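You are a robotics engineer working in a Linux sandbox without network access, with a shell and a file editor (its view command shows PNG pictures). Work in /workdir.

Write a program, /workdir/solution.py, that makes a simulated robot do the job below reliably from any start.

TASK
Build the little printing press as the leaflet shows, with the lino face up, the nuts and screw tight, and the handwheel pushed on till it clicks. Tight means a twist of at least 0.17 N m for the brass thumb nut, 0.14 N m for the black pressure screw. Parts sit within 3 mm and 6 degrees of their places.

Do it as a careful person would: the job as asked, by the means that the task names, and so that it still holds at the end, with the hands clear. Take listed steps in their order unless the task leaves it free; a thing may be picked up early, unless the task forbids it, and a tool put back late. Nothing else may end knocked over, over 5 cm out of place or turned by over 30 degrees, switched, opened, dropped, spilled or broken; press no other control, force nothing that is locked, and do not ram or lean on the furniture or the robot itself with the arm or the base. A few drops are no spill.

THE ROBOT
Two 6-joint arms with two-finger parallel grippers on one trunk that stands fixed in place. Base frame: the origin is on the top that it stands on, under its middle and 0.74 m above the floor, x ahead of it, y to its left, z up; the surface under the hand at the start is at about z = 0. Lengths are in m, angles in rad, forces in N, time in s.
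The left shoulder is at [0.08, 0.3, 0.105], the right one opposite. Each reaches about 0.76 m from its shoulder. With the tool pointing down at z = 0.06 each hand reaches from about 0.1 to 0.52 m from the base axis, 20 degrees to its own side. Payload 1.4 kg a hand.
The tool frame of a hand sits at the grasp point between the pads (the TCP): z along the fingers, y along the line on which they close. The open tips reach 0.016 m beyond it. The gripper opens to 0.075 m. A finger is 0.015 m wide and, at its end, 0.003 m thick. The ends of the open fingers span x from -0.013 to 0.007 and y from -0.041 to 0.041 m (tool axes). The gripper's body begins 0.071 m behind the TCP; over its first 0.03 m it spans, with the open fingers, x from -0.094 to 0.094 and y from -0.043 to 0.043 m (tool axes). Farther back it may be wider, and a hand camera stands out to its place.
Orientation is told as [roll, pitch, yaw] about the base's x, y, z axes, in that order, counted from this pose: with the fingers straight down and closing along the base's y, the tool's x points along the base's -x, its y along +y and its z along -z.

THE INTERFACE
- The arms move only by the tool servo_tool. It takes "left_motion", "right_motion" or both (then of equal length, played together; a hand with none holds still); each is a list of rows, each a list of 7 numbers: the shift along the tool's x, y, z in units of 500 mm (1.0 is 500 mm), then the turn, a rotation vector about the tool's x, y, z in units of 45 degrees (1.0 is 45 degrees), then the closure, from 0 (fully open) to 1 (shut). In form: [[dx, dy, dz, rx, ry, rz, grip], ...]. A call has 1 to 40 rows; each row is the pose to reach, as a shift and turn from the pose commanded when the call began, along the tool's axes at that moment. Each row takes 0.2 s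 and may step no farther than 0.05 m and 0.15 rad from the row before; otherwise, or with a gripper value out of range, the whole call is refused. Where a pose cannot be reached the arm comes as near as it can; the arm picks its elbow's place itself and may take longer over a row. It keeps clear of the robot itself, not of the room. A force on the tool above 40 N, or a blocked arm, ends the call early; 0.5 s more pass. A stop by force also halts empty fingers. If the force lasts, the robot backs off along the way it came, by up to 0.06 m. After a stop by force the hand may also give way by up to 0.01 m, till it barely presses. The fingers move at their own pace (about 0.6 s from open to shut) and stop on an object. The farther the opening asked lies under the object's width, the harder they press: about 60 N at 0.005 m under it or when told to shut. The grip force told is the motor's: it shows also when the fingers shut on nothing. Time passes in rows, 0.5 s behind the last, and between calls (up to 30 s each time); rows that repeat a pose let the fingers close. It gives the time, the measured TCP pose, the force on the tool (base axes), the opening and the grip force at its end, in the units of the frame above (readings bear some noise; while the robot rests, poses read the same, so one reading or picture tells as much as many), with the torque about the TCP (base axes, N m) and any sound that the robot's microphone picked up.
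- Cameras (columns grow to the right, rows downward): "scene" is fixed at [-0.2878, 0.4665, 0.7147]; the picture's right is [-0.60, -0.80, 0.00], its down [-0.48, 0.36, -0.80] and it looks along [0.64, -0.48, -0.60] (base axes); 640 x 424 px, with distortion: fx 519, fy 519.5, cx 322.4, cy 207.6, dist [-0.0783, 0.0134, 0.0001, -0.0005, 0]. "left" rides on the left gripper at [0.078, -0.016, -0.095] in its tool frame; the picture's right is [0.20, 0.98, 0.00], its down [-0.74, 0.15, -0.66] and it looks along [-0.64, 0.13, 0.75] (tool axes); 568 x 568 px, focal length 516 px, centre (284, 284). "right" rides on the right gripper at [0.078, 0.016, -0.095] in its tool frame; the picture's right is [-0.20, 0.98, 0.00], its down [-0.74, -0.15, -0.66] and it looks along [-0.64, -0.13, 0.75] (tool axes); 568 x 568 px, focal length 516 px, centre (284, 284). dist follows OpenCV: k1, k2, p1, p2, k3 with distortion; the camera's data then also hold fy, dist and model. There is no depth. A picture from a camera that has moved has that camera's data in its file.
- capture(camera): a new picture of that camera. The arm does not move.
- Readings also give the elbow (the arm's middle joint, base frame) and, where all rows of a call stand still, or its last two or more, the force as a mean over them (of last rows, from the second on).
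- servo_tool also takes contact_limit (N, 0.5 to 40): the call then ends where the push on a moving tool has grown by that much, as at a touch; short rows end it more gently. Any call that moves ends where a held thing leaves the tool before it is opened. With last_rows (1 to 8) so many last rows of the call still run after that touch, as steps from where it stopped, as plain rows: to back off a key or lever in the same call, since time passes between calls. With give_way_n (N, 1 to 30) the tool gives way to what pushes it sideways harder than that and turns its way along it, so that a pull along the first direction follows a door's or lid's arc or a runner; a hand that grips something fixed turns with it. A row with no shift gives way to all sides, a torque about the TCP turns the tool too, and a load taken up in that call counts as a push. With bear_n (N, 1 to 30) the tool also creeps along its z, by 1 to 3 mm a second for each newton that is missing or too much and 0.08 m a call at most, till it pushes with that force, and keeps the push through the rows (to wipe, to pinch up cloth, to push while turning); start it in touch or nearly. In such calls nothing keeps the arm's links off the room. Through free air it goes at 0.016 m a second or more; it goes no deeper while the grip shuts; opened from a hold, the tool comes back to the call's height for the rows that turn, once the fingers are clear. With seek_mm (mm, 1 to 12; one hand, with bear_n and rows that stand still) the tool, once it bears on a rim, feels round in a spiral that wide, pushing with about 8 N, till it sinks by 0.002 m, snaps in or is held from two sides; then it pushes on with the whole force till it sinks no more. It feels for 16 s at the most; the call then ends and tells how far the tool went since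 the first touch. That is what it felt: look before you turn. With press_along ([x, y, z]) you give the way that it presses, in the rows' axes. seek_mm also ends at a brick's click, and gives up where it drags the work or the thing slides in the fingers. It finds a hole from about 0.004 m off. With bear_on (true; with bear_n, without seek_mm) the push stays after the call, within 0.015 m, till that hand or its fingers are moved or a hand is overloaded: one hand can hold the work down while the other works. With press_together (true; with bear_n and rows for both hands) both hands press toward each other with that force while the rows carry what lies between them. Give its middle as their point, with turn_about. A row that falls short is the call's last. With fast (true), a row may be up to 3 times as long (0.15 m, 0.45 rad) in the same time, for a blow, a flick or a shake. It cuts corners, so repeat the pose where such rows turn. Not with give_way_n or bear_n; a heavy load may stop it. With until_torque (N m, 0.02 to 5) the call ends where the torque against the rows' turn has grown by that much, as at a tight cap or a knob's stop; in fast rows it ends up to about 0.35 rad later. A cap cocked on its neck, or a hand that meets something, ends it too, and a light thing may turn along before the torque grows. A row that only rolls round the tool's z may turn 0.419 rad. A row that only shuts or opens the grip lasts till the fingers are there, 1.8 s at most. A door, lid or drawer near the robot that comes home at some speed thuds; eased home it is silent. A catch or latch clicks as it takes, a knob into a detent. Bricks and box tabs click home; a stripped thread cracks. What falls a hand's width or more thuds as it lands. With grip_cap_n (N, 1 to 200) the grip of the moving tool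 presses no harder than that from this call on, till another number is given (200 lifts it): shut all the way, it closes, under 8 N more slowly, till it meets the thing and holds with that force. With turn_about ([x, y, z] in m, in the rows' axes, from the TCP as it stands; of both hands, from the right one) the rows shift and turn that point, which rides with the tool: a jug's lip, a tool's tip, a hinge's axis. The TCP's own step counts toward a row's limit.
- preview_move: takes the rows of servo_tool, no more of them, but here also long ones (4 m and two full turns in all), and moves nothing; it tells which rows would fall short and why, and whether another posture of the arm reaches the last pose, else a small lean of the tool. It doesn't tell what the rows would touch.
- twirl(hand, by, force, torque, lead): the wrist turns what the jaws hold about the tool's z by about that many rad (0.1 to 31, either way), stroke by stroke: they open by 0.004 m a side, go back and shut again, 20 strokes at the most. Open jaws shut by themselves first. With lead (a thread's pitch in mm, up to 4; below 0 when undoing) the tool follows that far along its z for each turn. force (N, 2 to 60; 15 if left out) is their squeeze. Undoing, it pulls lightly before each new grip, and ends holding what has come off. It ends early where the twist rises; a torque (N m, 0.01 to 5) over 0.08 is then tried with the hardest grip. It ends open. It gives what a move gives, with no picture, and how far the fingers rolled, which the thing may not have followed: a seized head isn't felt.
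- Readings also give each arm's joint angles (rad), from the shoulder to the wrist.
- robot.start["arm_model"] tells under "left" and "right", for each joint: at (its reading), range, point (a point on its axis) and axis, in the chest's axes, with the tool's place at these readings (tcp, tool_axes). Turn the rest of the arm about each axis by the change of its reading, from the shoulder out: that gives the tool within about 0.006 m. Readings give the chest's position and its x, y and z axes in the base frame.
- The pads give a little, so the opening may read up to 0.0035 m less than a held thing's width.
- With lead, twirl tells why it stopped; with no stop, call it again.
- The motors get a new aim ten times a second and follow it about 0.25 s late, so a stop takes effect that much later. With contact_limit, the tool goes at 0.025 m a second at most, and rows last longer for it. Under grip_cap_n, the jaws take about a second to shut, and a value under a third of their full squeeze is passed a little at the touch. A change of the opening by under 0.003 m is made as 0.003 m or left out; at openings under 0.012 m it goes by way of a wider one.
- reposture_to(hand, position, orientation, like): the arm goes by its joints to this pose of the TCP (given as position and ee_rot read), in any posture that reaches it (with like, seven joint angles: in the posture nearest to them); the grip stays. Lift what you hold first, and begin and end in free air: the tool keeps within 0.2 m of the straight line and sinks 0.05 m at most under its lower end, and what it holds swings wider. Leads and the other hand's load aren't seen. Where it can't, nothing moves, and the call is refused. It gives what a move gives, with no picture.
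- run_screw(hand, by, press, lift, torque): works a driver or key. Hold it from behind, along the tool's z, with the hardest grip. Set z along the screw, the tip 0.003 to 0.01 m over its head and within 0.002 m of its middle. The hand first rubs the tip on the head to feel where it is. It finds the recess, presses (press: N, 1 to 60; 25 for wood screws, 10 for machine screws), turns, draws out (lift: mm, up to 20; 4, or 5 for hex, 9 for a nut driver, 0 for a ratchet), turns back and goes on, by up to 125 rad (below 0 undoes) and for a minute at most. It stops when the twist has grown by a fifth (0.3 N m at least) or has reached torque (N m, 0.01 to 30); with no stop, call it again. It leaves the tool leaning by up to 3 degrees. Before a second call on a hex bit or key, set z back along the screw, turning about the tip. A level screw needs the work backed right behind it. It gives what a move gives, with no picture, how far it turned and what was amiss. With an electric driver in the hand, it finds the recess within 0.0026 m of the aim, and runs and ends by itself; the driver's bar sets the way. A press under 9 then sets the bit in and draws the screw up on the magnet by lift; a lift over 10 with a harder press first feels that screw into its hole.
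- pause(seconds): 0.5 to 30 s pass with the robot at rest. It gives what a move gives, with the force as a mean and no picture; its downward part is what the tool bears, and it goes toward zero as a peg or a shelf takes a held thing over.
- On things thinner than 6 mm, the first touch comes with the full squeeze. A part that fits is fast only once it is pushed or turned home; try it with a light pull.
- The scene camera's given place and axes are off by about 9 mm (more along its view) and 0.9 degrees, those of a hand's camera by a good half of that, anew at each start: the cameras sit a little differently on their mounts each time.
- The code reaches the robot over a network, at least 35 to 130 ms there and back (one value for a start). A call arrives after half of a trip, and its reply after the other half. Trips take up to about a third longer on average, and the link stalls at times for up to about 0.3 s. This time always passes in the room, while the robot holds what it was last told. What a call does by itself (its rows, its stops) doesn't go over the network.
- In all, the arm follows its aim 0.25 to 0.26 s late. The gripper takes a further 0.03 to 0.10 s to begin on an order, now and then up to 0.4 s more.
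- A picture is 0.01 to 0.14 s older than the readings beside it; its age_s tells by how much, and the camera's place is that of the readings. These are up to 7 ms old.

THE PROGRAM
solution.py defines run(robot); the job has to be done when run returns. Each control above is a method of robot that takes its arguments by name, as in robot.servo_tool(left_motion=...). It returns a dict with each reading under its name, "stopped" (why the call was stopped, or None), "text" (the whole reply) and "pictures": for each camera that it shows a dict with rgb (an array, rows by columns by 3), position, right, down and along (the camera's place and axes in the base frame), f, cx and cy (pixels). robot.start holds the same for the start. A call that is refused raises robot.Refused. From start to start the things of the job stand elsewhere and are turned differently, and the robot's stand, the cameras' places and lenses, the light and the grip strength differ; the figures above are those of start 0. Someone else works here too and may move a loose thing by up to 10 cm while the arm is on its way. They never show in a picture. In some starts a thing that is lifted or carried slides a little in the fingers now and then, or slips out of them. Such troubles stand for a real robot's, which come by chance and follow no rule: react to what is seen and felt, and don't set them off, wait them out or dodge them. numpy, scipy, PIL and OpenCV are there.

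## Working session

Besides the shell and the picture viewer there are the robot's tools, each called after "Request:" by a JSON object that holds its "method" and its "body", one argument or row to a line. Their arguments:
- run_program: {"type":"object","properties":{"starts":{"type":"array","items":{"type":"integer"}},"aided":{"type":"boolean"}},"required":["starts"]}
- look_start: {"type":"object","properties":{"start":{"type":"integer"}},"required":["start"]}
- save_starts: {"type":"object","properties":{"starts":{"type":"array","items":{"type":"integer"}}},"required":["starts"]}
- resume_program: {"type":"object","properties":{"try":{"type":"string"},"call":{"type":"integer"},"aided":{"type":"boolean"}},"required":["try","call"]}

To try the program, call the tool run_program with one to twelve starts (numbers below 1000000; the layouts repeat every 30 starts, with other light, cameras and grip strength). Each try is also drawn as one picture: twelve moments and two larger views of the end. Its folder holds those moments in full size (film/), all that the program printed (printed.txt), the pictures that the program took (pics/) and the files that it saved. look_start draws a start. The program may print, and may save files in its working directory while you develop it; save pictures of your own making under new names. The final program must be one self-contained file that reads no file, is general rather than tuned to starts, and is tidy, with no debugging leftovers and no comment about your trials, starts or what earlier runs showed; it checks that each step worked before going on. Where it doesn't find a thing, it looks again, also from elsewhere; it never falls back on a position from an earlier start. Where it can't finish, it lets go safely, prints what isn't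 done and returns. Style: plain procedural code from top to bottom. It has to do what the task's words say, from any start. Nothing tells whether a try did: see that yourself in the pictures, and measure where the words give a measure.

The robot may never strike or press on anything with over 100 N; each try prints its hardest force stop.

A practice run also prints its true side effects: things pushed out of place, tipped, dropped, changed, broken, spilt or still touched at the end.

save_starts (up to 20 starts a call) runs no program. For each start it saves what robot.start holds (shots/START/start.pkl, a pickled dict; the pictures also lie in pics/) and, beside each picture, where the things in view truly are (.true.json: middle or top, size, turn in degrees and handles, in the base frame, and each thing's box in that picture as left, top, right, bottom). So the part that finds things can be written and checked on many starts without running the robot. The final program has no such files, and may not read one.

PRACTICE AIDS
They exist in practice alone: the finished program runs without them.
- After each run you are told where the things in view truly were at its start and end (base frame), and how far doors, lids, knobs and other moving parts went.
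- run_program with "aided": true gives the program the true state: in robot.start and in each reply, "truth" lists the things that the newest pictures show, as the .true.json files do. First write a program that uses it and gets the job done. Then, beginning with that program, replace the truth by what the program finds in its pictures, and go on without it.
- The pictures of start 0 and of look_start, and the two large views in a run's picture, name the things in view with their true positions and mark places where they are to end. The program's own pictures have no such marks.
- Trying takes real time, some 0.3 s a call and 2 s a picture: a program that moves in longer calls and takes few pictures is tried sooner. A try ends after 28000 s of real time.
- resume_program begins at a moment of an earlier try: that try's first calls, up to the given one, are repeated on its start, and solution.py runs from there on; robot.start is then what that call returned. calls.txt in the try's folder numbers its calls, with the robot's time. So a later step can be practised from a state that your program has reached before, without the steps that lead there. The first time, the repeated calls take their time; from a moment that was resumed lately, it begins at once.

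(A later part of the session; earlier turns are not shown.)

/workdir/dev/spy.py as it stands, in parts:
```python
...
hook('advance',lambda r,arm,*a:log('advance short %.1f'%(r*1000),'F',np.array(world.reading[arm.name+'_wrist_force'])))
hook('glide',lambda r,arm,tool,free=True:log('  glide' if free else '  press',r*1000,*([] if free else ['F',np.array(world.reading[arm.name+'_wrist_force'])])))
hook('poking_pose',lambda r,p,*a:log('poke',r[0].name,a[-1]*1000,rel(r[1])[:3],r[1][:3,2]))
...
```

Request:
{"method": "run_program", "body": {
  "starts": [1,4,5,6,7,9,10,12,13,14],
  "aided": true
}}

```text
start 1: the program ran to its end; ended at 1189 s after 497 calls; force stops 0; side effects: right nut is still touched; picture: runs/029_start1/film.png
truly, at the start (base frame, m): bronze fork bearing middle [0.164, 0.214, 0.024], turned 88.0 degrees; black pressure block middle [0.266, 0.204, 0.014], turned 38.0 degrees; bronze fork bearing middle [0.205, 0.023, 0.024], turned -168.0 degrees; steel roller middle [0.21, -0.237, 0.026], turned 150.0 degrees; press bed middle [0.34, 0.27, 0.021], turned -90.0 degrees; lino block middle [0.193, 0.358, 0.011], turned -40.0 degrees; black rubber roller middle [0.3, -0.225, 0.026], turned 175.0 degrees; steel yoke middle [0.35, 0.135, 0.021], turned -90.0 degrees; green bridge plate middle [0.499, -0.314, 0.011], turned 160.0 degrees; brass thumb nut middle [0.384, -0.343, 0.013], turned -105.0 degrees; brass thumb nut middle [0.345, -0.389, 0.013], turned -45.0 degrees; black pressure screw middle [0.445, 0.185, 0.021], turned -14.0 degrees; red handwheel middle [0.276, -0.342, 0.034], turned -180.0 degrees; press frame middle [0.33, -0.03, 0.079], turned -90.0 degrees; blue postcard pack middle [0.612, -0.46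, 0.011], turned -93.0 degrees; press parts board middle [0.31, -0.03, 0.015], turned -90.0 degrees
truly, at the end (base frame, m): bronze fork bearing middle [0.33, -0.071, 0.046], turned -90.0 degrees; black pressure block middle [0.33, 0.011, 0.106], turned 90.0 degrees; black pressure block middle [0.33, -0.071, 0.106], turned -90.0 degrees; steel roller middle [0.33, -0.042, 0.042], turned 148.0 degrees; press bed middle [0.33, -0.03, 0.061], turned -90.0 degrees; lino block middle [0.331, -0.029, 0.068], turned 90.0 degrees; black rubber roller middle [0.33, -0.03, 0.088], turned 18.0 degrees; steel yoke middle [0.33, -0.03, 0.119], turned -90.0 degrees; green bridge plate middle [0.33, -0.029, 0.135], turned -90.0 degrees; brass thumb nut middle [0.384, -0.343, 0.013], turned -105.0 degrees; brass thumb nut middle [0.313, 0.011, 0.178], turned 94.0 degrees; black pressure screw middle [0.445, 0.185, 0.021], turned -13.0 degrees; red handwheel middle [0.276, -0.342, 0.034], turned -180.0 degrees; press frame middle [0.33, -0.03, 0.079], turned -90.0 degrees; press parts board middle [0.31, -0.03, 0.015], turned -90.0 degrees; press leaflet middle [0.585, 0.02, 0.133], turned -90.0 degrees
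^^^^^^^^^^^^^^^^^^^^^
  File "solution.py", line 1919, in tap_in
    glide(arm, raised(moved(spot - drift) @ tool, step.rim - 1.5 * MM, way), False, lead_for(arm, hub, -3.5 * way))
    ~~~~~^^^^^^^^^^^^^^^^^^^^^^^^^^^^^^^^^^^^^^^^^^^^^^^^^^^^^^^^^^^^^^^^^^^^^^^^^^^^^^^^^^^^^^^^^^^^^^^^^^^^^^^^^^
  File "solution.py", line 2327, in f
    r=_o[name](*a,**k);after(r,*a,**k);return r
                       ~~~~~^^^^^^^^^^
TypeError: <lambda>() takes from 3 to 4 positional arguments but 5 were given

real 1996 s cpu 203 s calls 497

start 4: the program ran to its end; ended at 1174 s after 492 calls; force stops 0; side effects: none; picture: runs/029_start4/film.png
truly, at the start (base frame, m): bronze fork bearing middle [0.146, 0.19, 0.019], turned 100.0 degrees; black pressure block middle [0.448, 0.198, 0.014], turned -23.0 degrees; bronze fork bearing middle [0.121, 0.11, 0.018], turned 121.0 degrees; black pressure block middle [0.424, 0.084, 0.014], turned 103.0 degrees; steel roller middle [0.21, -0.237, 0.026], turned 159.0 degrees; press bed middle [0.34, 0.27, 0.021], turned -90.0 degrees; lino block middle [0.212, 0.172, 0.013], turned 86.0 degrees; black rubber roller middle [0.3, -0.225, 0.026], turned 174.0 degrees; steel yoke middle [0.35, 0.135, 0.021], turned -90.0 degrees; green bridge plate middle [0.441, -0.192, 0.018], turned 95.0 degrees; brass thumb nut middle [0.419, -0.344, 0.013], turned -56.0 degrees; brass thumb nut middle [0.391, -0.398, 0.013], turned -177.0 degrees; black pressure screw middle [0.42, 0.135, 0.03], turned -90.0 degrees; red handwheel middle [0.276, -0.342, 0.034], turned -180.0 degrees; press frame middle [0.33, -0.03, 0.079], turned -90.0 degrees; blue postcard pack middle [0.612, -0.46, 0.011], turned -93.0 degrees
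truly, at the end (base frame, m): bronze fork bearing middle [0.33, -0.071, 0.046], turned -90.0 degrees; black pressure block middle [0.448, 0.198, 0.014], turned -23.0 degrees; black pressure block middle [0.33, 0.011, 0.106], turned 90.0 degrees; steel roller middle [0.33, -0.042, 0.042], turned 0.0 degrees; press bed middle [0.329, -0.03, 0.061], turned -90.0 degrees; lino block middle [0.33, -0.03, 0.068], turned -90.0 degrees; black rubber roller middle [0.33, -0.031, 0.088], turned -130.0 degrees; steel yoke middle [0.35, 0.135, 0.021], turned -90.0 degrees; green bridge plate middle [0.442, -0.192, 0.018], turned 95.0 degrees; brass thumb nut middle [0.419, -0.344, 0.013], turned -56.0 degrees; brass thumb nut middle [0.391, -0.398, 0.013], turned -177.0 degrees; black pressure screw middle [0.42, 0.135, 0.03], turned -90.0 degrees; red handwheel middle [0.276, -0.342, 0.034], turned -180.0 degrees; folded red t-shirt middle [0.25, -0.565, 0.031], turned -89.0 degrees; folded red t-shirt middle [0.26, -0.561, 0.01], turned -91.0 degrees; blue relief ink can middle [0.512, 0.63, 0.027], turned -90.0 degrees
Not done: fit the block, fit the yoke, fit the bridge, fit the nut, fit the nut, fit the screw, fit the handwheel
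real 1869 s cpu 192 s calls 492

start 5: the program ran to its end; ended at 1674 s after 852 calls; force stops 1, the hardest at 43 N; side effects: none; picture: runs/029_start5/film.png
truly, at the start (base frame, m): bronze fork bearing middle [0.142, 0.048, 0.018], turned 67.0 degrees; black pressure block middle [0.33, 0.065, 0.014], turned -90.0 degrees; bronze fork bearing middle [0.22, 0.014, 0.024], turned 16.0 degrees; black pressure block middle [0.359, -0.039, 0.014], turned 159.0 degrees; steel roller middle [0.26, -0.337, 0.026], turned 152.0 degrees; press bed middle [0.39, 0.17, 0.021], turned -90.0 degrees; black rubber roller middle [0.35, -0.325, 0.026], turned 174.0 degrees; steel yoke middle [0.4, 0.035, 0.021], turned -90.0 degrees; green bridge plate middle [0.42, -0.301, 0.021], turned 89.0 degrees; brass thumb nut middle [0.48, -0.506, 0.013], turned -174.0 degrees; brass thumb nut middle [0.405, -0.457, 0.013], turned -7.0 degrees; red handwheel middle [0.326, -0.442, 0.034], turned -180.0 degrees; press frame middle [0.38, -0.13, 0.079], turned -90.0 degrees; press parts board middle [0.36, -0.13, 0.015], turned -90.0 degrees; press leaflet middle [0.625, -0.112, 0.133], turned -90.0 degrees; blue relief ink can middle [0.562, 0.53, 0.027], turned -90.0 degrees
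truly, at the end (base frame, m): bronze fork bearing middle [0.38, -0.089, 0.046], turned -90.0 degrees; black pressure block middle [0.38, -0.089, 0.106], turned -90.0 degrees; steel roller middle [0.38, -0.141, 0.042], turned 134.0 degrees; press bed middle [0.382, -0.129, 0.061], turned -90.0 degrees; lino block middle [0.383, -0.13, 0.068], turned 90.0 degrees; black rubber roller middle [0.38, -0.13, 0.088], turned 18.0 degrees; steel yoke middle [0.38, -0.13, 0.119], turned -90.0 degrees; green bridge plate middle [0.172, -0.015, 0.011], turned 0.0 degrees; brass thumb nut middle [0.48, -0.506, 0.013], turned -174.0 degrees; brass thumb nut middle [0.405, -0.457, 0.013], turned -7.0 degrees; red handwheel middle [0.326, -0.442, 0.034], turned -180.0 degrees; blue relief ink can middle [0.562, 0.53, 0.027], turned -90.0 degrees; press parts board middle [0.36, -0.13, 0.015], turned -90.0 degrees; press frame middle [0.38, -0.13, 0.079], turned -90.0 degrees
"solution.py", line 912, in follow
    return send(arm, spaced(arm, arm.aim, aims[0], 0.045, 0.14) + list(aims[1:]), **options)
  File "solution.py", line 875, in send
    take(world.robot.servo_tool(**{arm.name + "_motion": rows}, **options))
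         ~~~~~~~~~~~~~~~~~~~~~~^^^^^^^^^^^^^^^^^^^^^^^^^^^^^^^^^^^^^^^^^^^
  File "solution.py", line 2283, in call
    assert _tm.time()-_T0<LIMIT and s.n<s.stop_at,'time is up'
           ^^^^^^^^^^^^^^^^^^^^^^^^^^^^^^^^^^^^^^
AssertionError: time is up

real 2630 s cpu 243 s calls 852

start 6: the program ran to its end; ended at 2015 s after 683 calls; force stops 0; side effects: lino is still touched; picture: runs/029_start6/film.png
truly, at the start (base frame, m): bronze fork bearing middle [0.258, 0.113, 0.024], turned -132.0 degrees; black pressure block middle [0.456, 0.225, 0.014], turned -87.0 degrees; bronze fork bearing middle [0.144, 0.274, 0.02], turned 115.0 degrees; black pressure block middle [0.269, 0.033, 0.014], turned -22.0 degrees; steel roller middle [0.21, -0.287, 0.026], turned 155.0 degrees; press bed middle [0.34, 0.22, 0.021], turned -90.0 degrees; lino block middle [0.163, 0.201, 0.013], turned 144.0 degrees; black rubber roller middle [0.3, -0.275, 0.026], turned 175.0 degrees; steel yoke middle [0.35, 0.085, 0.021], turned -90.0 degrees; green bridge plate middle [0.388, -0.289, 0.023], turned -49.0 degrees; brass thumb nut middle [0.333, -0.383, 0.013], turned 23.0 degrees; brass thumb nut middle [0.406, -0.419, 0.013], turned -167.0 degrees; black pressure screw middle [0.42, 0.153, 0.021], turned 151.0 degrees; red handwheel middle [0.276, -0.392, 0.034], turned -180.0 degrees; press frame middle [0.33, -0.08, 0.079], turned -90.0 degrees; press parts board middle [0.31, -0.08, 0.015], turned -90.0 degrees
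truly, at the end (base frame, m): bronze fork bearing middle [0.33, -0.039, 0.046], turned -90.0 degrees; bronze fork bearing middle [0.33, -0.121, 0.046], turned -90.0 degrees; steel roller middle [0.33, -0.092, 0.042], turned 0.0 degrees; press bed middle [0.33, -0.08, 0.061], turned -90.0 degrees; lino block middle [0.201, -0.159, 0.103], turned -96.0 degrees; black rubber roller middle [0.3, -0.275, 0.026], turned 175.0 degrees; green bridge plate middle [0.388, -0.289, 0.023], turned -49.0 degrees; brass thumb nut middle [0.333, -0.383, 0.013], turned 23.0 degrees; brass thumb nut middle [0.406, -0.419, 0.013], turned -167.0 degrees; red handwheel middle [0.276, -0.392, 0.034], turned -180.0 degrees; press parts board middle [0.31, -0.08, 0.015], turned -90.0 degrees; press frame middle [0.33, -0.08, 0.079], turned -90.0 degrees; folded red t-shirt middle [0.25, -0.615, 0.031], turned -89.0 degrees; folded red t-shirt middle [0.26, -0.611, 0.01], turned -91.0 degrees; press leaflet middle [0.585, -0.03, 0.133], turned -90.0 degrees; blue postcard pack middle [0.612, -0.51, 0.011], turned -93.0 degrees
Not done: fit the lino, fit the rubber roller, fit the block, fit the block, fit the yoke, fit the bridge, fit the nut, fit the nut, fit the screw, fit the handwheel
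real 2826 s cpu 612 s calls 683

start 7: the program ran to its end; ended at 1507 s after 655 calls; force stops 0; side effects: right nut is still touched; picture: runs/029_start7/film.png
truly, at the start (base frame, m): bronze fork bearing middle [0.254, 0.158, 0.024], turned 93.0 degrees; black pressure block middle [0.38, 0.337, 0.014], turned 165.0 degrees; bronze fork bearing middle [0.2, 0.057, 0.024], turned 19.0 degrees; black pressure block middle [0.304, 0.07, 0.014], turned 124.0 degrees; steel roller middle [0.21, -0.237, 0.026], turned 156.0 degrees; press bed middle [0.34, 0.27, 0.021], turned -90.0 degrees; black rubber roller middle [0.3, -0.225, 0.026], turned 176.0 degrees; steel yoke middle [0.35, 0.135, 0.021], turned -90.0 degrees; green bridge plate middle [0.404, -0.148, 0.013], turned 8.0 degrees; brass thumb nut middle [0.455, -0.351, 0.013], turned -178.0 degrees; brass thumb nut middle [0.398, -0.389, 0.013], turned 95.0 degrees; black pressure screw middle [0.258, 0.2, 0.021], turned 98.0 degrees; red handwheel middle [0.276, -0.342, 0.034], turned -180.0 degrees; press frame middle [0.33, -0.03, 0.079], turned -90.0 degrees; blue postcard pack middle [0.612, -0.46, 0.011], turned -93.0 degrees; press parts board middle [0.31, -0.03, 0.015], turned -90.0 degrees
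truly, at the end (base frame, m): bronze fork bearing middle [0.33, -0.071, 0.046], turned 90.0 degrees; black pressure block middle [0.331, -0.071, 0.106], turned 90.0 degrees; bronze fork bearing middle [0.33, 0.011, 0.046], turned 90.0 degrees; black pressure block middle [0.33, 0.011, 0.106], turned -90.0 degrees; steel roller middle [0.33, -0.042, 0.042], turned 85.0 degrees; press bed middle [0.329, -0.029, 0.061], turned -90.0 degrees; lino block middle [0.33, -0.029, 0.068], turned 90.0 degrees; black rubber roller middle [0.33, -0.03, 0.088], turned 179.0 degrees; steel yoke middle [0.331, -0.029, 0.119], turned -90.0 degrees; green bridge plate middle [0.33, -0.029, 0.135], turned 90.0 degrees; brass thumb nut middle [0.455, -0.351, 0.013], turned -178.0 degrees; brass thumb nut middle [0.311, 0.01, 0.179], turned 161.0 degrees; black pressure screw middle [0.234, 0.254, 0.021], turned -163.0 degrees; red handwheel middle [0.276, -0.342, 0.034], turned -180.0 degrees; press frame middle [0.33, -0.03, 0.079], turned -90.0 degrees; press parts board middle [0.31, -0.03, 0.015], turned -90.0 degrees
^^^^^^^^^^^^^^^^^^^^^
  File "solution.py", line 1919, in tap_in
    glide(arm, raised(moved(spot - drift) @ tool, step.rim - 1.5 * MM, way), False, lead_for(arm, hub, -3.5 * way))
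    ~~~~~^^^^^^^^^^^^^^^^^^^^^^^^^^^^^^^^^^^^^^^^^^^^^^^^^^^^^^^^^^^^^^^^^^^^^^^^^^^^^^^^^^^^^^^^^^^^^^^^^^^^^^^^^^
  File "solution.py", line 2327, in f
    r=_o[name](*a,**k);after(r,*a,**k);return r
                       ~~~~~^^^^^^^^^^
TypeError: <lambda>() takes from 3 to 4 positional arguments but 5 were given

real 2699 s cpu 237 s calls 655

start 9: the program ran to its end; ended at 1304 s after 558 calls; force stops 0; side effects: left nut is still touched; picture: runs/029_start9/film.png
truly, at the start (base frame, m): bronze fork bearing middle [0.179, 0.165, 0.024], turned -164.0 degrees; black pressure block middle [0.438, 0.258, 0.014], turned 56.0 degrees; bronze fork bearing middle [0.234, 0.399, 0.024], turned 25.0 degrees; black pressure block middle [0.415, 0.119, 0.014], turned -166.0 degrees; steel roller middle [0.21, -0.187, 0.026], turned 159.0 degrees; press bed middle [0.34, 0.32, 0.021], turned -90.0 degrees; lino block middle [0.157, 0.394, 0.012], turned 126.0 degrees; black rubber roller middle [0.3, -0.175, 0.026], turned -176.0 degrees; steel yoke middle [0.35, 0.185, 0.021], turned -90.0 degrees; green bridge plate middle [0.404, -0.107, 0.019], turned 113.0 degrees; brass thumb nut middle [0.432, -0.32, 0.013], turned -104.0 degrees; brass thumb nut middle [0.473, -0.319, 0.007], turned 106.0 degrees; black pressure screw middle [0.293, 0.259, 0.021], turned 107.0 degrees; red handwheel middle [0.276, -0.292, 0.034], turned -180.0 degrees; blue postcard pack middle [0.612, -0.41, 0.011], turned -93.0 degrees; press leaflet middle [0.581, 0.08, 0.133], turned -90.0 degrees
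truly, at the end (base frame, m): bronze fork bearing middle [0.33, 0.061, 0.046], turned -90.0 degrees; black pressure block middle [0.33, 0.061, 0.106], turned -90.0 degrees; steel roller middle [0.33, 0.008, 0.042], turned 155.0 degrees; press bed middle [0.331, 0.02, 0.061], turned 90.0 degrees; lino block middle [0.331, 0.02, 0.068], turned -90.0 degrees; black rubber roller middle [0.33, 0.02, 0.088], turned 1.0 degrees; steel yoke middle [0.33, 0.02, 0.119], turned -90.0 degrees; green bridge plate middle [0.33, 0.02, 0.135], turned 90.0 degrees; brass thumb nut middle [0.311, 0.06, 0.181], turned -42.0 degrees; brass thumb nut middle [0.473, -0.319, 0.007], turned 106.0 degrees; black pressure screw middle [0.293, 0.259, 0.021], turned 105.0 degrees; red handwheel middle [0.276, -0.292, 0.034], turned -180.0 degrees; press frame middle [0.33, 0.02, 0.079], turned -90.0 degrees; press parts board middle [0.31, 0.02, 0.015], turned -90.0 degrees; press leaflet middle [0.581, 0.08, 0.133], turned -90.0 degrees
^^^^^^^^^^^^^^^^^^^^^
  File "solution.py", line 1919, in tap_in
    glide(arm, raised(moved(spot - drift) @ tool, step.rim - 1.5 * MM, way), False, lead_for(arm, hub, -3.5 * way))
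    ~~~~~^^^^^^^^^^^^^^^^^^^^^^^^^^^^^^^^^^^^^^^^^^^^^^^^^^^^^^^^^^^^^^^^^^^^^^^^^^^^^^^^^^^^^^^^^^^^^^^^^^^^^^^^^^
  File "solution.py", line 2327, in f
    r=_o[name](*a,**k);after(r,*a,**k);return r
                       ~~~~~^^^^^^^^^^
TypeError: <lambda>() takes from 3 to 4 positional arguments but 5 were given

real 2264 s cpu 194 s calls 558

start 10: the program ran to its end; ended at 1210 s after 511 calls; force stops 0; side effects: right nut is still touched; picture: runs/029_start10/film.png
truly, at the start (base frame, m): bronze fork bearing middle [0.167, -0.119, 0.024], turned -138.0 degrees; black pressure block middle [0.287, 0.077, 0.014], turned -80.0 degrees; bronze fork bearing middle [0.21, 0.219, 0.024], turned -20.0 degrees; black pressure block middle [0.278, -0.047, 0.014], turned -102.0 degrees; steel roller middle [0.21, -0.337, 0.026], turned 149.0 degrees; press bed middle [0.34, 0.17, 0.021], turned -90.0 degrees; lino block middle [0.165, 0.023, 0.013], turned 32.0 degrees; black rubber roller middle [0.3, -0.325, 0.026], turned -179.0 degrees; steel yoke middle [0.35, 0.035, 0.021], turned -90.0 degrees; green bridge plate middle [0.466, -0.375, 0.015], turned 151.0 degrees; brass thumb nut middle [0.461, -0.521, 0.007], turned 121.0 degrees; brass thumb nut middle [0.409, -0.482, 0.013], turned 42.0 degrees; black pressure screw middle [0.443, 0.048, 0.021], turned -107.0 degrees; red handwheel middle [0.276, -0.442, 0.034], turned -180.0 degrees; press frame middle [0.33, -0.13, 0.079], turned -90.0 degrees; press parts board middle [0.31, -0.13, 0.015], turned -90.0 degrees
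truly, at the end (base frame, m): bronze fork bearing middle [0.33, -0.171, 0.046], turned 90.0 degrees; black pressure block middle [0.33, -0.089, 0.106], turned -90.0 degrees; bronze fork bearing middle [0.33, -0.089, 0.046], turned -90.0 degrees; black pressure block middle [0.33, -0.171, 0.106], turned -90.0 degrees; steel roller middle [0.33, -0.142, 0.042], turned 143.0 degrees; press bed middle [0.331, -0.13, 0.061], turned -90.0 degrees; lino block middle [0.331, -0.13, 0.068], turned -90.0 degrees; black rubber roller middle [0.33, -0.129, 0.088], turned 1.0 degrees; steel yoke middle [0.33, -0.13, 0.119], turned -90.0 degrees; green bridge plate middle [0.33, -0.129, 0.135], turned -90.0 degrees; brass thumb nut middle [0.461, -0.521, 0.007], turned 121.0 degrees; brass thumb nut middle [0.31, -0.091, 0.178], turned 102.0 degrees; black pressure screw middle [0.443, 0.048, 0.021], turned -104.0 degrees; red handwheel middle [0.276, -0.442, 0.034], turned -180.0 degrees; press frame middle [0.33, -0.13, 0.079], turned -90.0 degrees; press parts board middle [0.31, -0.13, 0.015], turned -90.0 degrees
^^^^^^^^^^^^^^^^^^^^^
  File "solution.py", line 1919, in tap_in
    glide(arm, raised(moved(spot - drift) @ tool, step.rim - 1.5 * MM, way), False, lead_for(arm, hub, -3.5 * way))
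    ~~~~~^^^^^^^^^^^^^^^^^^^^^^^^^^^^^^^^^^^^^^^^^^^^^^^^^^^^^^^^^^^^^^^^^^^^^^^^^^^^^^^^^^^^^^^^^^^^^^^^^^^^^^^^^^
  File "solution.py", line 2327, in f
    r=_o[name](*a,**k);after(r,*a,**k);return r
                       ~~~~~^^^^^^^^^^
TypeError: <lambda>() takes from 3 to 4 positional arguments but 5 were given

real 2027 s cpu 199 s calls 511

start 12: the program ran to its end; ended at 1454 s after 648 calls; force stops 0; side effects: right nut is still touched; picture: runs/029_start12/film.png
truly, at the start (base frame, m): bronze fork bearing middle [0.258, 0.377, 0.009], turned -63.0 degrees; black pressure block middle [0.313, 0.136, 0.014], turned -176.0 degrees; bronze fork bearing middle [0.301, 0.214, 0.024], turned 112.0 degrees; black pressure block middle [0.32, 0.053, 0.014], turned -107.0 degrees; steel roller middle [0.26, -0.237, 0.026], turned 158.0 degrees; press bed middle [0.39, 0.27, 0.021], turned -90.0 degrees; lino block middle [0.138, 0.243, 0.007], turned 180.0 degrees; black rubber roller middle [0.35, -0.225, 0.026], turned 177.0 degrees; steel yoke middle [0.4, 0.135, 0.021], turned -90.0 degrees; brass thumb nut middle [0.33, -0.375, 0.013], turned -170.0 degrees; brass thumb nut middle [0.384, -0.334, 0.013], turned 137.0 degrees; black pressure screw middle [0.493, 0.271, 0.021], turned -94.0 degrees; red handwheel middle [0.326, -0.342, 0.034], turned -180.0 degrees; press frame middle [0.38, -0.03, 0.079], turned -90.0 degrees; press parts board middle [0.36, -0.03, 0.015], turned -90.0 degrees; folded red t-shirt middle [0.31, -0.561, 0.01], turned -91.0 degrees
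truly, at the end (base frame, m): bronze fork bearing middle [0.38, -0.071, 0.046], turned 90.0 degrees; black pressure block middle [0.38, 0.011, 0.106], turned -90.0 degrees; bronze fork bearing middle [0.38, 0.011, 0.046], turned 91.0 degrees; black pressure block middle [0.38, -0.071, 0.106], turned -90.0 degrees; steel roller middle [0.38, -0.043, 0.042], turned 104.0 degrees; press bed middle [0.38, -0.03, 0.061], turned -90.0 degrees; lino block middle [0.38, -0.03, 0.068], turned 90.0 degrees; black rubber roller middle [0.38, -0.031, 0.088], turned 2.0 degrees; steel yoke middle [0.38, -0.03, 0.119], turned -90.0 degrees; green bridge plate middle [0.38, -0.03, 0.135], turned 90.0 degrees; brass thumb nut middle [0.33, -0.375, 0.013], turned -170.0 degrees; brass thumb nut middle [0.364, 0.012, 0.176], turned -176.0 degrees; black pressure screw middle [0.493, 0.271, 0.021], turned -77.0 degrees; red handwheel middle [0.326, -0.342, 0.034], turned -180.0 degrees; press frame middle [0.38, -0.03, 0.079], turned -90.0 degrees; press parts board middle [0.36, -0.03, 0.015], turned -90.0 degrees
^^^^^^^^^^^^^^^^^^^^^
  File "solution.py", line 1919, in tap_in
    glide(arm, raised(moved(spot - drift) @ tool, step.rim - 1.5 * MM, way), False, lead_for(arm, hub, -3.5 * way))
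    ~~~~~^^^^^^^^^^^^^^^^^^^^^^^^^^^^^^^^^^^^^^^^^^^^^^^^^^^^^^^^^^^^^^^^^^^^^^^^^^^^^^^^^^^^^^^^^^^^^^^^^^^^^^^^^^
  File "solution.py", line 2327, in f
    r=_o[name](*a,**k);after(r,*a,**k);return r
                       ~~~~~^^^^^^^^^^
TypeError: <lambda>() takes from 3 to 4 positional arguments but 5 were given

real 2446 s cpu 237 s calls 648

start 13: the program ran to its end; ended at 1342 s after 563 calls; force stops 0; side effects: left nut is still touched; picture: runs/029_start13/film.png
truly, at the start (base frame, m): bronze fork bearing middle [0.194, 0.214, 0.02], turned -50.0 degrees; black pressure block middle [0.314, 0.043, 0.014], turned 102.0 degrees; bronze fork bearing middle [0.251, -0.147, 0.024], turned 81.0 degrees; black pressure block middle [0.505, -0.128, 0.014], turned -10.0 degrees; steel roller middle [0.26, -0.337, 0.026], turned 154.0 degrees; press bed middle [0.39, 0.17, 0.021], turned -90.0 degrees; lino block middle [0.281, -0.029, 0.013], turned -112.0 degrees; black rubber roller middle [0.35, -0.325, 0.026], turned 171.0 degrees; steel yoke middle [0.4, 0.035, 0.021], turned -90.0 degrees; green bridge plate middle [0.487, -0.37, 0.019], turned -117.0 degrees; brass thumb nut middle [0.5, -0.464, 0.013], turned -87.0 degrees; brass thumb nut middle [0.414, -0.485, 0.013], turned -170.0 degrees; black pressure screw middle [0.444, 0.058, 0.021], turned -138.0 degrees; red handwheel middle [0.326, -0.442, 0.034], turned -180.0 degrees; press frame middle [0.38, -0.13, 0.079], turned -90.0 degrees; press parts board middle [0.36, -0.13, 0.015], turned -90.0 degrees
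truly, at the end (base frame, m): bronze fork bearing middle [0.38, -0.171, 0.046], turned -90.0 degrees; black pressure block middle [0.38, -0.089, 0.106], turned 90.0 degrees; bronze fork bearing middle [0.38, -0.089, 0.046], turned 90.0 degrees; black pressure block middle [0.38, -0.171, 0.106], turned -90.0 degrees; steel roller middle [0.38, -0.141, 0.042], turned 0.0 degrees; press bed middle [0.381, -0.13, 0.061], turned -91.0 degrees; lino block middle [0.38, -0.13, 0.068], turned -91.0 degrees; black rubber roller middle [0.38, -0.13, 0.088], turned 1.0 degrees; steel yoke middle [0.38, -0.13, 0.119], turned -90.0 degrees; green bridge plate middle [0.38, -0.129, 0.135], turned -90.0 degrees; brass thumb nut middle [0.363, -0.088, 0.174], turned 15.0 degrees; brass thumb nut middle [0.414, -0.485, 0.013], turned -170.0 degrees; black pressure screw middle [0.444, 0.058, 0.021], turned -138.0 degrees; red handwheel middle [0.326, -0.442, 0.034], turned -180.0 degrees; press frame middle [0.38, -0.13, 0.079], turned -90.0 degrees; press parts board middle [0.36, -0.13, 0.015], turned -90.0 degrees
^^^^^^^^^^^^^^^^^^^^^
  File "solution.py", line 1919, in tap_in
    glide(arm, raised(moved(spot - drift) @ tool, step.rim - 1.5 * MM, way), False, lead_for(arm, hub, -3.5 * way))
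    ~~~~~^^^^^^^^^^^^^^^^^^^^^^^^^^^^^^^^^^^^^^^^^^^^^^^^^^^^^^^^^^^^^^^^^^^^^^^^^^^^^^^^^^^^^^^^^^^^^^^^^^^^^^^^^^
  File "solution.py", line 2327, in f
    r=_o[name](*a,**k);after(r,*a,**k);return r
                       ~~~~~^^^^^^^^^^
TypeError: <lambda>() takes from 3 to 4 positional arguments but 5 were given

real 2274 s cpu 226 s calls 563

start 14: the program ran to its end; ended at 1241 s after 550 calls; force stops 0; side effects: right nut is still touched; picture: runs/029_start14/film.png
truly, at the start (base frame, m): bronze fork bearing middle [0.17, -0.047, 0.024], turned 16.0 degrees; black pressure block middle [0.288, 0.086, 0.014], turned 8.0 degrees; bronze fork bearing middle [0.203, -0.108, 0.024], turned -106.0 degrees; black pressure block middle [0.28, 0.045, 0.014], turned -90.0 degrees; steel roller middle [0.21, -0.287, 0.026], turned 147.0 degrees; press bed middle [0.34, 0.22, 0.021], turned -90.0 degrees; lino block middle [0.131, 0.054, 0.007], turned -88.0 degrees; black rubber roller middle [0.3, -0.275, 0.026], turned 171.0 degrees; steel yoke middle [0.35, 0.085, 0.021], turned -90.0 degrees; green bridge plate middle [0.388, -0.238, 0.022], turned 168.0 degrees; brass thumb nut middle [0.377, -0.469, 0.008], turned -61.0 degrees; brass thumb nut middle [0.402, -0.411, 0.013], turned -166.0 degrees; black pressure screw middle [0.452, 0.23, 0.021], turned -9.0 degrees; red handwheel middle [0.276, -0.392, 0.034], turned -180.0 degrees; press frame middle [0.33, -0.08, 0.079], turned -90.0 degrees; press parts board middle [0.31, -0.08, 0.015], turned -90.0 degrees
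truly, at the end (base frame, m): bronze fork bearing middle [0.33, -0.039, 0.046], turned -91.0 degrees; black pressure block middle [0.33, -0.039, 0.106], turned -90.0 degrees; steel roller middle [0.33, -0.092, 0.042], turned 127.0 degrees; press bed middle [0.331, -0.08, 0.061], turned -90.0 degrees; lino block middle [0.33, -0.08, 0.068], turned 90.0 degrees; black rubber roller middle [0.33, -0.08, 0.088], turned 1.0 degrees; steel yoke middle [0.33, -0.08, 0.119], turned -90.0 degrees; green bridge plate middle [0.33, -0.081, 0.135], turned -90.0 degrees; brass thumb nut middle [0.377, -0.469, 0.008], turned -61.0 degrees; brass thumb nut middle [0.312, -0.04, 0.176], turned -136.0 degrees; black pressure screw middle [0.452, 0.23, 0.021], turned -9.0 degrees; red handwheel middle [0.276, -0.392, 0.034], turned -180.0 degrees; press frame middle [0.33, -0.08, 0.079], turned -90.0 degrees; press parts board middle [0.31, -0.08, 0.015], turned -90.0 degrees; press leaflet middle [0.585, -0.03, 0.133], turned -90.0 degrees
^^^^^^^^^^^^^^^^^^^^^
  File "solution.py", line 1919, in tap_in
    glide(arm, raised(moved(spot - drift) @ tool, step.rim - 1.5 * MM, way), False, lead_for(arm, hub, -3.5 * way))
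    ~~~~~^^^^^^^^^^^^^^^^^^^^^^^^^^^^^^^^^^^^^^^^^^^^^^^^^^^^^^^^^^^^^^^^^^^^^^^^^^^^^^^^^^^^^^^^^^^^^^^^^^^^^^^^^^
  File "solution.py", line 2327, in f
    r=_o[name](*a,**k);after(r,*a,**k);return r
                       ~~~~~^^^^^^^^^^
TypeError: <lambda>() takes from 3 to 4 positional arguments but 5 were given

real 2066 s cpu 187 s calls 550
```

```bash
cd /workdir/dev; sed -i 's/lambda r,arm,tool,free=True:log/lambda r,arm,tool,free=True,lead=0:log/' spy.py; ./sm 029 | cut -c1-220
```

```text
== start1
cal:34 survey:77 s0:111 s1:164 s2:207 s3:242 s4:318 s5:354 s6:385 s7:414 s8:445 s9:473 k,s:world.robot.stop_at=world.robot.n+BUDGET+200*bool(step.twist);_o['fit_part'](step);checkpoint('s%d'%next(k 
   TypeError: takes from 3 to 4 positional arguments but 5 were given 
== start10
cal:39 survey:80 s0:116 s1:155 s2:184 s3:225 
   241 right arm finds no place to look from s4:301 s5:338 s6:371 s7:404 s8:452 s9:484 k,s:world.robot.stop_at=world.robot.n+BUDGET+200*bool(step.twist);_o['fit_part'](step);checkpoint('s%d'%next(k 
   TypeError: takes from 3 to 4 positional arguments but 5 were given 
== start12
cal:33 survey:72 
   126 bearing does not go in s0:168 
   178 fingers do not get round bearing s1:231 s2:280 s3:314 
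   326 fingers do not get round lino +339 
   351 right arm finds no free way 
   364 fingers do not get round lino s4:448 s5:483 s6:514 s7:544 s8:581 s9:612 k,s:world.robot.stop_at=world.robot.n+BUDGET+200*bool(step.twist);_o['fit_part'](step);checkpoint('s%d'%next(k 
   TypeError: takes from 3 to 4 positional arguments but 5 were given 
== start13
cal:34 survey:91 
   158 bearing does not go in s0:199 s1:241 s2:275 s3:312 
   322 lino is not where it was seen s4:378 s5:413 s6:443 s7:472 s8:501 s9:538 k,s:world.robot.stop_at=world.robot.n+BUDGET+200*bool(step.twist);_o['fit_part'](step);checkpoint('s%d'%next(k 
   TypeError: takes from 3 to 4 positional arguments but 5 were given 
== start14
cal:35 survey:71 s0:113 
   163 bearing does not go in 
   182 left arm finds no free way +187 s1:236 s2:272 s3:302 s4:349 s5:382 s6:415 s7:457 s8:494 s9:525 k,s:world.robot.stop_at=world.robot.n+BUDGET+200*bool(step.twist);_o['fit_part'](step);checkpoint('s%d'%next(k 
   TypeError: takes from 3 to 4 positional arguments but 5 were given 
== start4
cal:34 survey:75 s0:110 
   121 right arm finds no free way s1:152 s2:196 s3:245 s4:297 s5:330 s6:366 
   373 block is not where it was seen +381 +390 +399 
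   410 fingers did not close well on block 
   419 block is not where it was seen +428 
   439 fingers did not close well on block 
   446 block is not where it was seen +455 +463 
   475 fingers did not close well on block 
   483 block is not where it was seen +491 
   491 block could not be fitted 
   492 Not done: fit block, fit yoke, fit bridge, fit nut, fi 
== start5
cal:35 survey:63 s0:103 s1:143 s2:176 s3:212 s4:306 s5:344 s6:374 s7:406 s8:432 
   583 bridge does not go in 
   605 right arm finds no free way +610 +615 +620 
   620 right arm finds no place to look from 
   638 right arm finds no free way +643 +648 +653 
   653 right arm finds no place to look from 
   658 right arm finds no free way +663 +668 +673 
   673 right arm finds no place to look from 
   684 right arm finds no free way +689 +694 +699 +704 
   704 right arm finds no place to look from 
   709 right arm finds no free way +714 +719 +724 
   724 right arm finds no place to look from 
   735 right arm finds no free way +740 +745 +750 +755 
   755 right arm finds no place to look from 
   760 right arm finds no free way +765 +770 +775 
   775 right arm finds no place to look from 
   778 stopped in row 7 (right hand): force on tool passed its limit  
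   790 right arm finds no free way +795 +800 +805 +810 
   810 right arm finds no place to look from 
   815 right arm finds no free way +820 +825 +830 
   830 right arm finds no place to look from 
   840 right arm finds no free way +845 +850 k,s:world.robot.stop_at=world.robot.n+BUDGET+200*bool(step.twist);_o['fit_part'](step);checkpoint('s%d'%next(k 
   AssertionError: is up 
== start6
cal:33 survey:94 s0:128 
   175 no bearing was found +227 +277 +330 +383 +438 
   480 right arm finds no free way +492 s1:527 s2:563 s3:596 
   613 right arm finds no place to look from 
   618 left arm finds no free way +623 +628 +633 +638 +643 +648 +653 +658 +663 +668 +673 +678 
   678 lino could not be fitted 
   683 left arm finds no free way 
   683 Not done: fit lino, fit rubber roller, fit block, fit  
== start7
cal:33 survey:69 s0:119 s1:154 s2:197 s3:232 
   280 lino does not go in s4:344 s5:377 s6:428 s7:476 
   534 yoke cannot be lined up 
   551 fingers do not get round yoke +562 s8:598 s9:629 k,s:world.robot.stop_at=world.robot.n+BUDGET+200*bool(step.twist);_o['fit_part'](step);checkpoint('s%d'%next(k 
   TypeError: takes from 3 to 4 positional arguments but 5 were given 
== start9
cal:34 survey:69 s0:113 s1:157 s2:194 s3:232 
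   285 lino does not go in s4:357 s5:392 s6:428 s7:464 s8:499 s9:530 k,s:world.robot.stop_at=world.robot.n+BUDGET+200*bool(step.twist);_o['fit_part'](step);checkpoint('s%d'%next(k 
   TypeError: takes from 3 to 4 positional arguments but 5 were given 
```

```bash
cd /workdir/dev; W=170 ./lg 029:4 366 445 "examine|refit|plan|PRINT|glide|fingers"; grep -a "^75 " ../runs/029_start4/log.txt | head -20
```

```text
369 examine block 1.35 0.95/0.99/0.97 [115 225.7 -4.4 0.3 -0.7 66.1]
369 plan block left cost 2.2 w 18 [-6.3 0 18.5 0 142.5 0] 0
372 refit False 0.21/0.18/0.25 [115 225.7 -4.4 0.3 -0.7 66.1]
373 PRINT the block is not where it was seen
375 examine block 1.33 0.94/0.98/0.97 [114 227.4 -5 0.3 -0.4 66]
375 plan block left cost 2.6 w 18 [11.4 0 19.3 173.9 -0 -46.6] 0
378 refit True 0.90/0.93/0.53 [112.8 225.1 -3.8 0.2 0.7 65.5]
379 glide [0.8 -0.6 -0.8]
380 refit False 0.20/0.92/0.12 [112.8 225.1 -3.8 0.2 0.7 65.5]
381 PRINT the block is not where it was seen
383 examine block 1.33 0.95/1.00/0.80 [113.9 225.4 -3 0.1 -0.3 65.8]
383 plan block left cost 4.0 w 18 [-11.4 -0 19.3 0 150 0] 0
387 refit True 1.00/0.41/0.96 [113.8 226.1 -3.5 0.4 0.2 65.9]
388 glide [-0.5 -0.2 0.7]
389 refit False 0.00/0.00/0.00 [113.8 226.1 -3.5 0.4 0.2 65.9]
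390 PRINT the block is not where it was seen
392 examine block 1.34 0.92/1.00/0.99 [114.5 227.4 -4 0.7 -0.3 65.8]
392 plan block left cost 4.5 w 18 [-0.6 0 19.3 173.9 -0 -46.6] 0
396 refit True 0.95/0.93/0.61 [113.3 227.1 -3.8 0.2 0.8 65.6]
397 glide [0.2 -0.4 -0.5]
398 refit False 0.70/0.93/0.27 [113.3 227.1 -3.8 0.2 0.8 65.6]
399 PRINT the block is not where it was seen
401 examine block 1.35 0.96/1.00/0.83 [114.4 226.1 -2.3 0.4 -0.1 65.7]
401 plan block left cost 5.2 w 18 [-4 0 26.6 176.5 -0 35.1] 0
404 refit True 0.94/1.00/1.00 [114.3 225.8 -1.8 -0.4 -0.8 65.9]
405 glide [-0.4 -1.3 0.4]
406 refit True 0.88/1.00/0.92 [113.9 226 -1.5 0.2 -0.4 65.9]
408 fingers 0 -> 24.4
410 PRINT the fingers did not close well on the block
412 examine block 1.36 0.96/1.00/0.85 [114.8 227.7 -2.6 0.2 -0.7 66.2]
412 plan block left cost 5.6 w 18 [-0.3 -0 18.5 -0 142.5 -0] 0
416 refit True 0.99/0.29/0.89 [113.8 226.4 -3.4 1.3 0 66.1]
417 glide [0.8 0.4 -0]
418 refit False 0.00/0.00/0.00 [113.8 226.4 -3.4 1.3 0 66.1]
419 PRINT the block is not where it was seen
421 examine block 1.34 0.93/0.95/0.97 [114.3 227.9 -4.1 0.9 0 66.2]
421 plan block left cost 6.4 w 18 [11.4 0 19.3 173.9 -0 -46.6] 0
425 refit True 0.93/0.88/0.51 [112.4 225.6 -4.2 0.3 0.8 65.4]
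426 glide [-1.4 -0.6 -0.3]
427 refit False 0.67/0.87/0.28 [112.4 225.6 -4.2 0.3 0.8 65.4]
428 PRINT the block is not where it was seen
430 examine block 1.39 0.97/1.00/0.97 [114.4 226 -3.5 0.4 -0.6 66.1]
430 plan block left cost 7.3 w 18 [-4 0 26.9 176.5 -0 35.1] 0
433 refit True 0.90/1.00/0.99 [114 225.7 -2.5 -0.1 -0.8 65.7]
434 glide [0.4 0.2 -0.5]
435 refit True 0.94/1.00/0.90 [114.2 227 -1.1 0.1 -0.5 66]
437 fingers 0 -> 24.1
439 PRINT the fingers did not close well on the block
441 examine block 1.35 0.96/1.00/0.83 [114.9 228 -2.4 0.2 -0.4 66.1]
441 plan block left cost 7.4 w 18 [-1.1 0 17.7 0 135 0] 0
445 refit False 0.00/0.00/0.00 [114.9 228 -2.4 0.2 -0.4 66.1]
75 checkpoint survey sim 238 real 421
75 rubber roller 1.44 [ -27.6 -197.    12.7]
75 nut 1.20 [  50.9 -355.3   20.1]
75 lino 1.47 [-123.7  203.1    8.4]
75 bearing 1.40 [-213.4  138.4   13.3]
75 bearing 1.34 [-191.1  220.2   14.4]
75 nut 1.21 [  65.5 -366.2    2. ]
75 block 1.42 [ 91.6 116.5   6.8]
75 block 1.27 [112.7 230.2   8.7]
75 steel roller 1.35 [-115.1 -216.5   18.9]
75 handwheel 1.32 [ -45.5 -320.8   27.8]
75 bed 1.51 [ -2.9 301.6  15.1]
75 bridge 1.51 [ 114.7 -158.2   11.1]
75 yoke 1.49 [ 13.9 163.8  15.4]
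75 screw 1.34 [102.3 162.5  35.8]
```

```bash
cd /workdir/dev; cat ov2.py; ls ../runs/029_start4/o | awk -F. '$1>366 && $1<425' | tr '\n' ' '
```

```text
# python ov2.py cols size RUN:START:n,n ...  montage of overlays from several runs
import sys,glob,cv2; from mont import mont
ims=[];s=int(sys.argv[2])
for a in sys.argv[3:]:
    r,st,ns=a.split(':');d=glob.glob('/workdir/runs/%s_start%s'%(r,st))[0]
    ims+=[cv2.resize(cv2.imread(f),(s,s),interpolation=cv2.INTER_AREA)[...,::-1] for f in sorted(glob.glob(d+'/o/*.jpg')) if any(int(r.split('-')[0])<=int(f[-8:-4])<=int(r.split('-')[-1]) for r in ns.split(','))]
mont(ims,min(len(ims),int(sys.argv[1])));print(len(ims))
0369.jpg 0372.jpg 0375.jpg 0378.jpg 0380.jpg 0383.jpg 0387.jpg 0389.jpg 0392.jpg 0396.jpg 0398.jpg 0401.jpg 0404.jpg 0406.jpg 0412.jpg 0416.jpg 0418.jpg 0421.jpg 
```

```bash
cd /workdir/dev; python ov2.py 6 260 029:4:369-421
```

```text
18
```

View /workdir/pics/a.png

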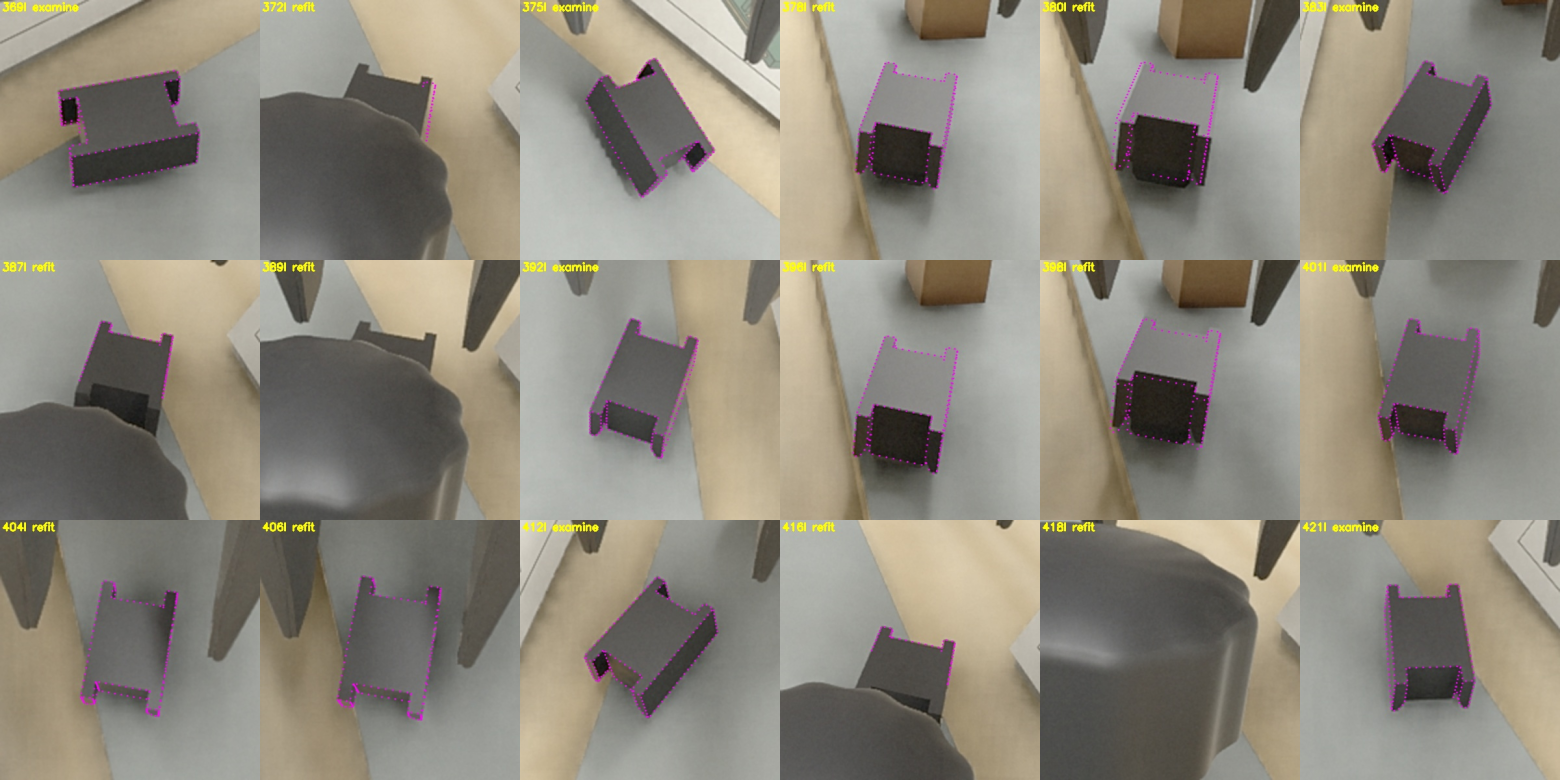

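```bash
cd /workdir/dev; W=190 ./lg 029:6 596 630 ""; cat w2.py
```

```text
596 seat bed True 0.96/0.80/0.96 [0.2 0 50 1.1 -0.3 0] 
596 checkpoint s3 sim 1907 real 2679
599 examine lino 1.42 0.94/1.00/0.93 [-167.4 278.8 3.2 -0.9 -0.6 53.6]
599 plan lino left cost 1.7 w 44 [25.6 0 20.3 0 -150 -0] 0
602 refit True 0.99/1.00/0.98 [-167.7 281.1 4.1 1.5 -1.3 53.7]
603 glide [0.8 0.6 -0.1]
604 refit True 0.98/1.00/0.96 [-167.7 281 3.6 1.6 -0.1 53.6]
605 press [1.3 0.1 0.2] F [0.5 -0.5 -0.7]
606 fingers 0 -> 43.4
608 held 0.76 [26.6 -0.1 20.2 1.4 -148.6 0.2]
611 glide [-0.6 0.8 -0.1]
613 PRINT the right arm finds no place to look from
618 PRINT the left arm finds no free way
623 PRINT the left arm finds no free way
628 PRINT the left arm finds no free way
# nearest things to the hand at a call: python w2.py run:start:picture:call ...
from ds import *
for a in sys.argv[1:]:
    run,n,c=a.rsplit(':',2);v=state_at(run,int(n));arm=v.arm;L=pickle.load(open(rundir(run)+'/calls.pkl','rb'));r=L[int(c)-1][2]
    j=solve(arm,read_pose(r,arm.name));T=tool_at(arm,j);o=int(r[arm.name+'_gripper_width']*1000);P=hand_points(arm.side,o,o).astype(float);W=apply(T,P)
    print(a,'joints',j.round(2),'room',np.minimum(j-arm.limits[:,0],arm.limits[:,1]-j).round(2),'z',T[:3,2].round(2),'x',T[:3,0].round(2),'T',np.array(r[arm.name+'_wrist_torque']),'F',r[arm.name+'_wrist_force'],[l for l in r['text'].split('\n') if not l.startswith(('left','right','time','chest','picture'))])
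    out=[]
    for t in world.fixtures+world.parts:
        d=depth(t.shape,apply(invert(t.pose),W));k=d.argmin();out.append((d[k],t.kind.name if t.kind else 'fix%d'%[q is t for q in world.fixtures].index(True),(P[k]*1000).round(),(apply(invert(world.frame.pose),W[k])*1000).round()))
    for d,nm,p,w in sorted(out,key=lambda x:x[0])[:3]: print('    %.1f'%(d*1000),nm,p,w)
```

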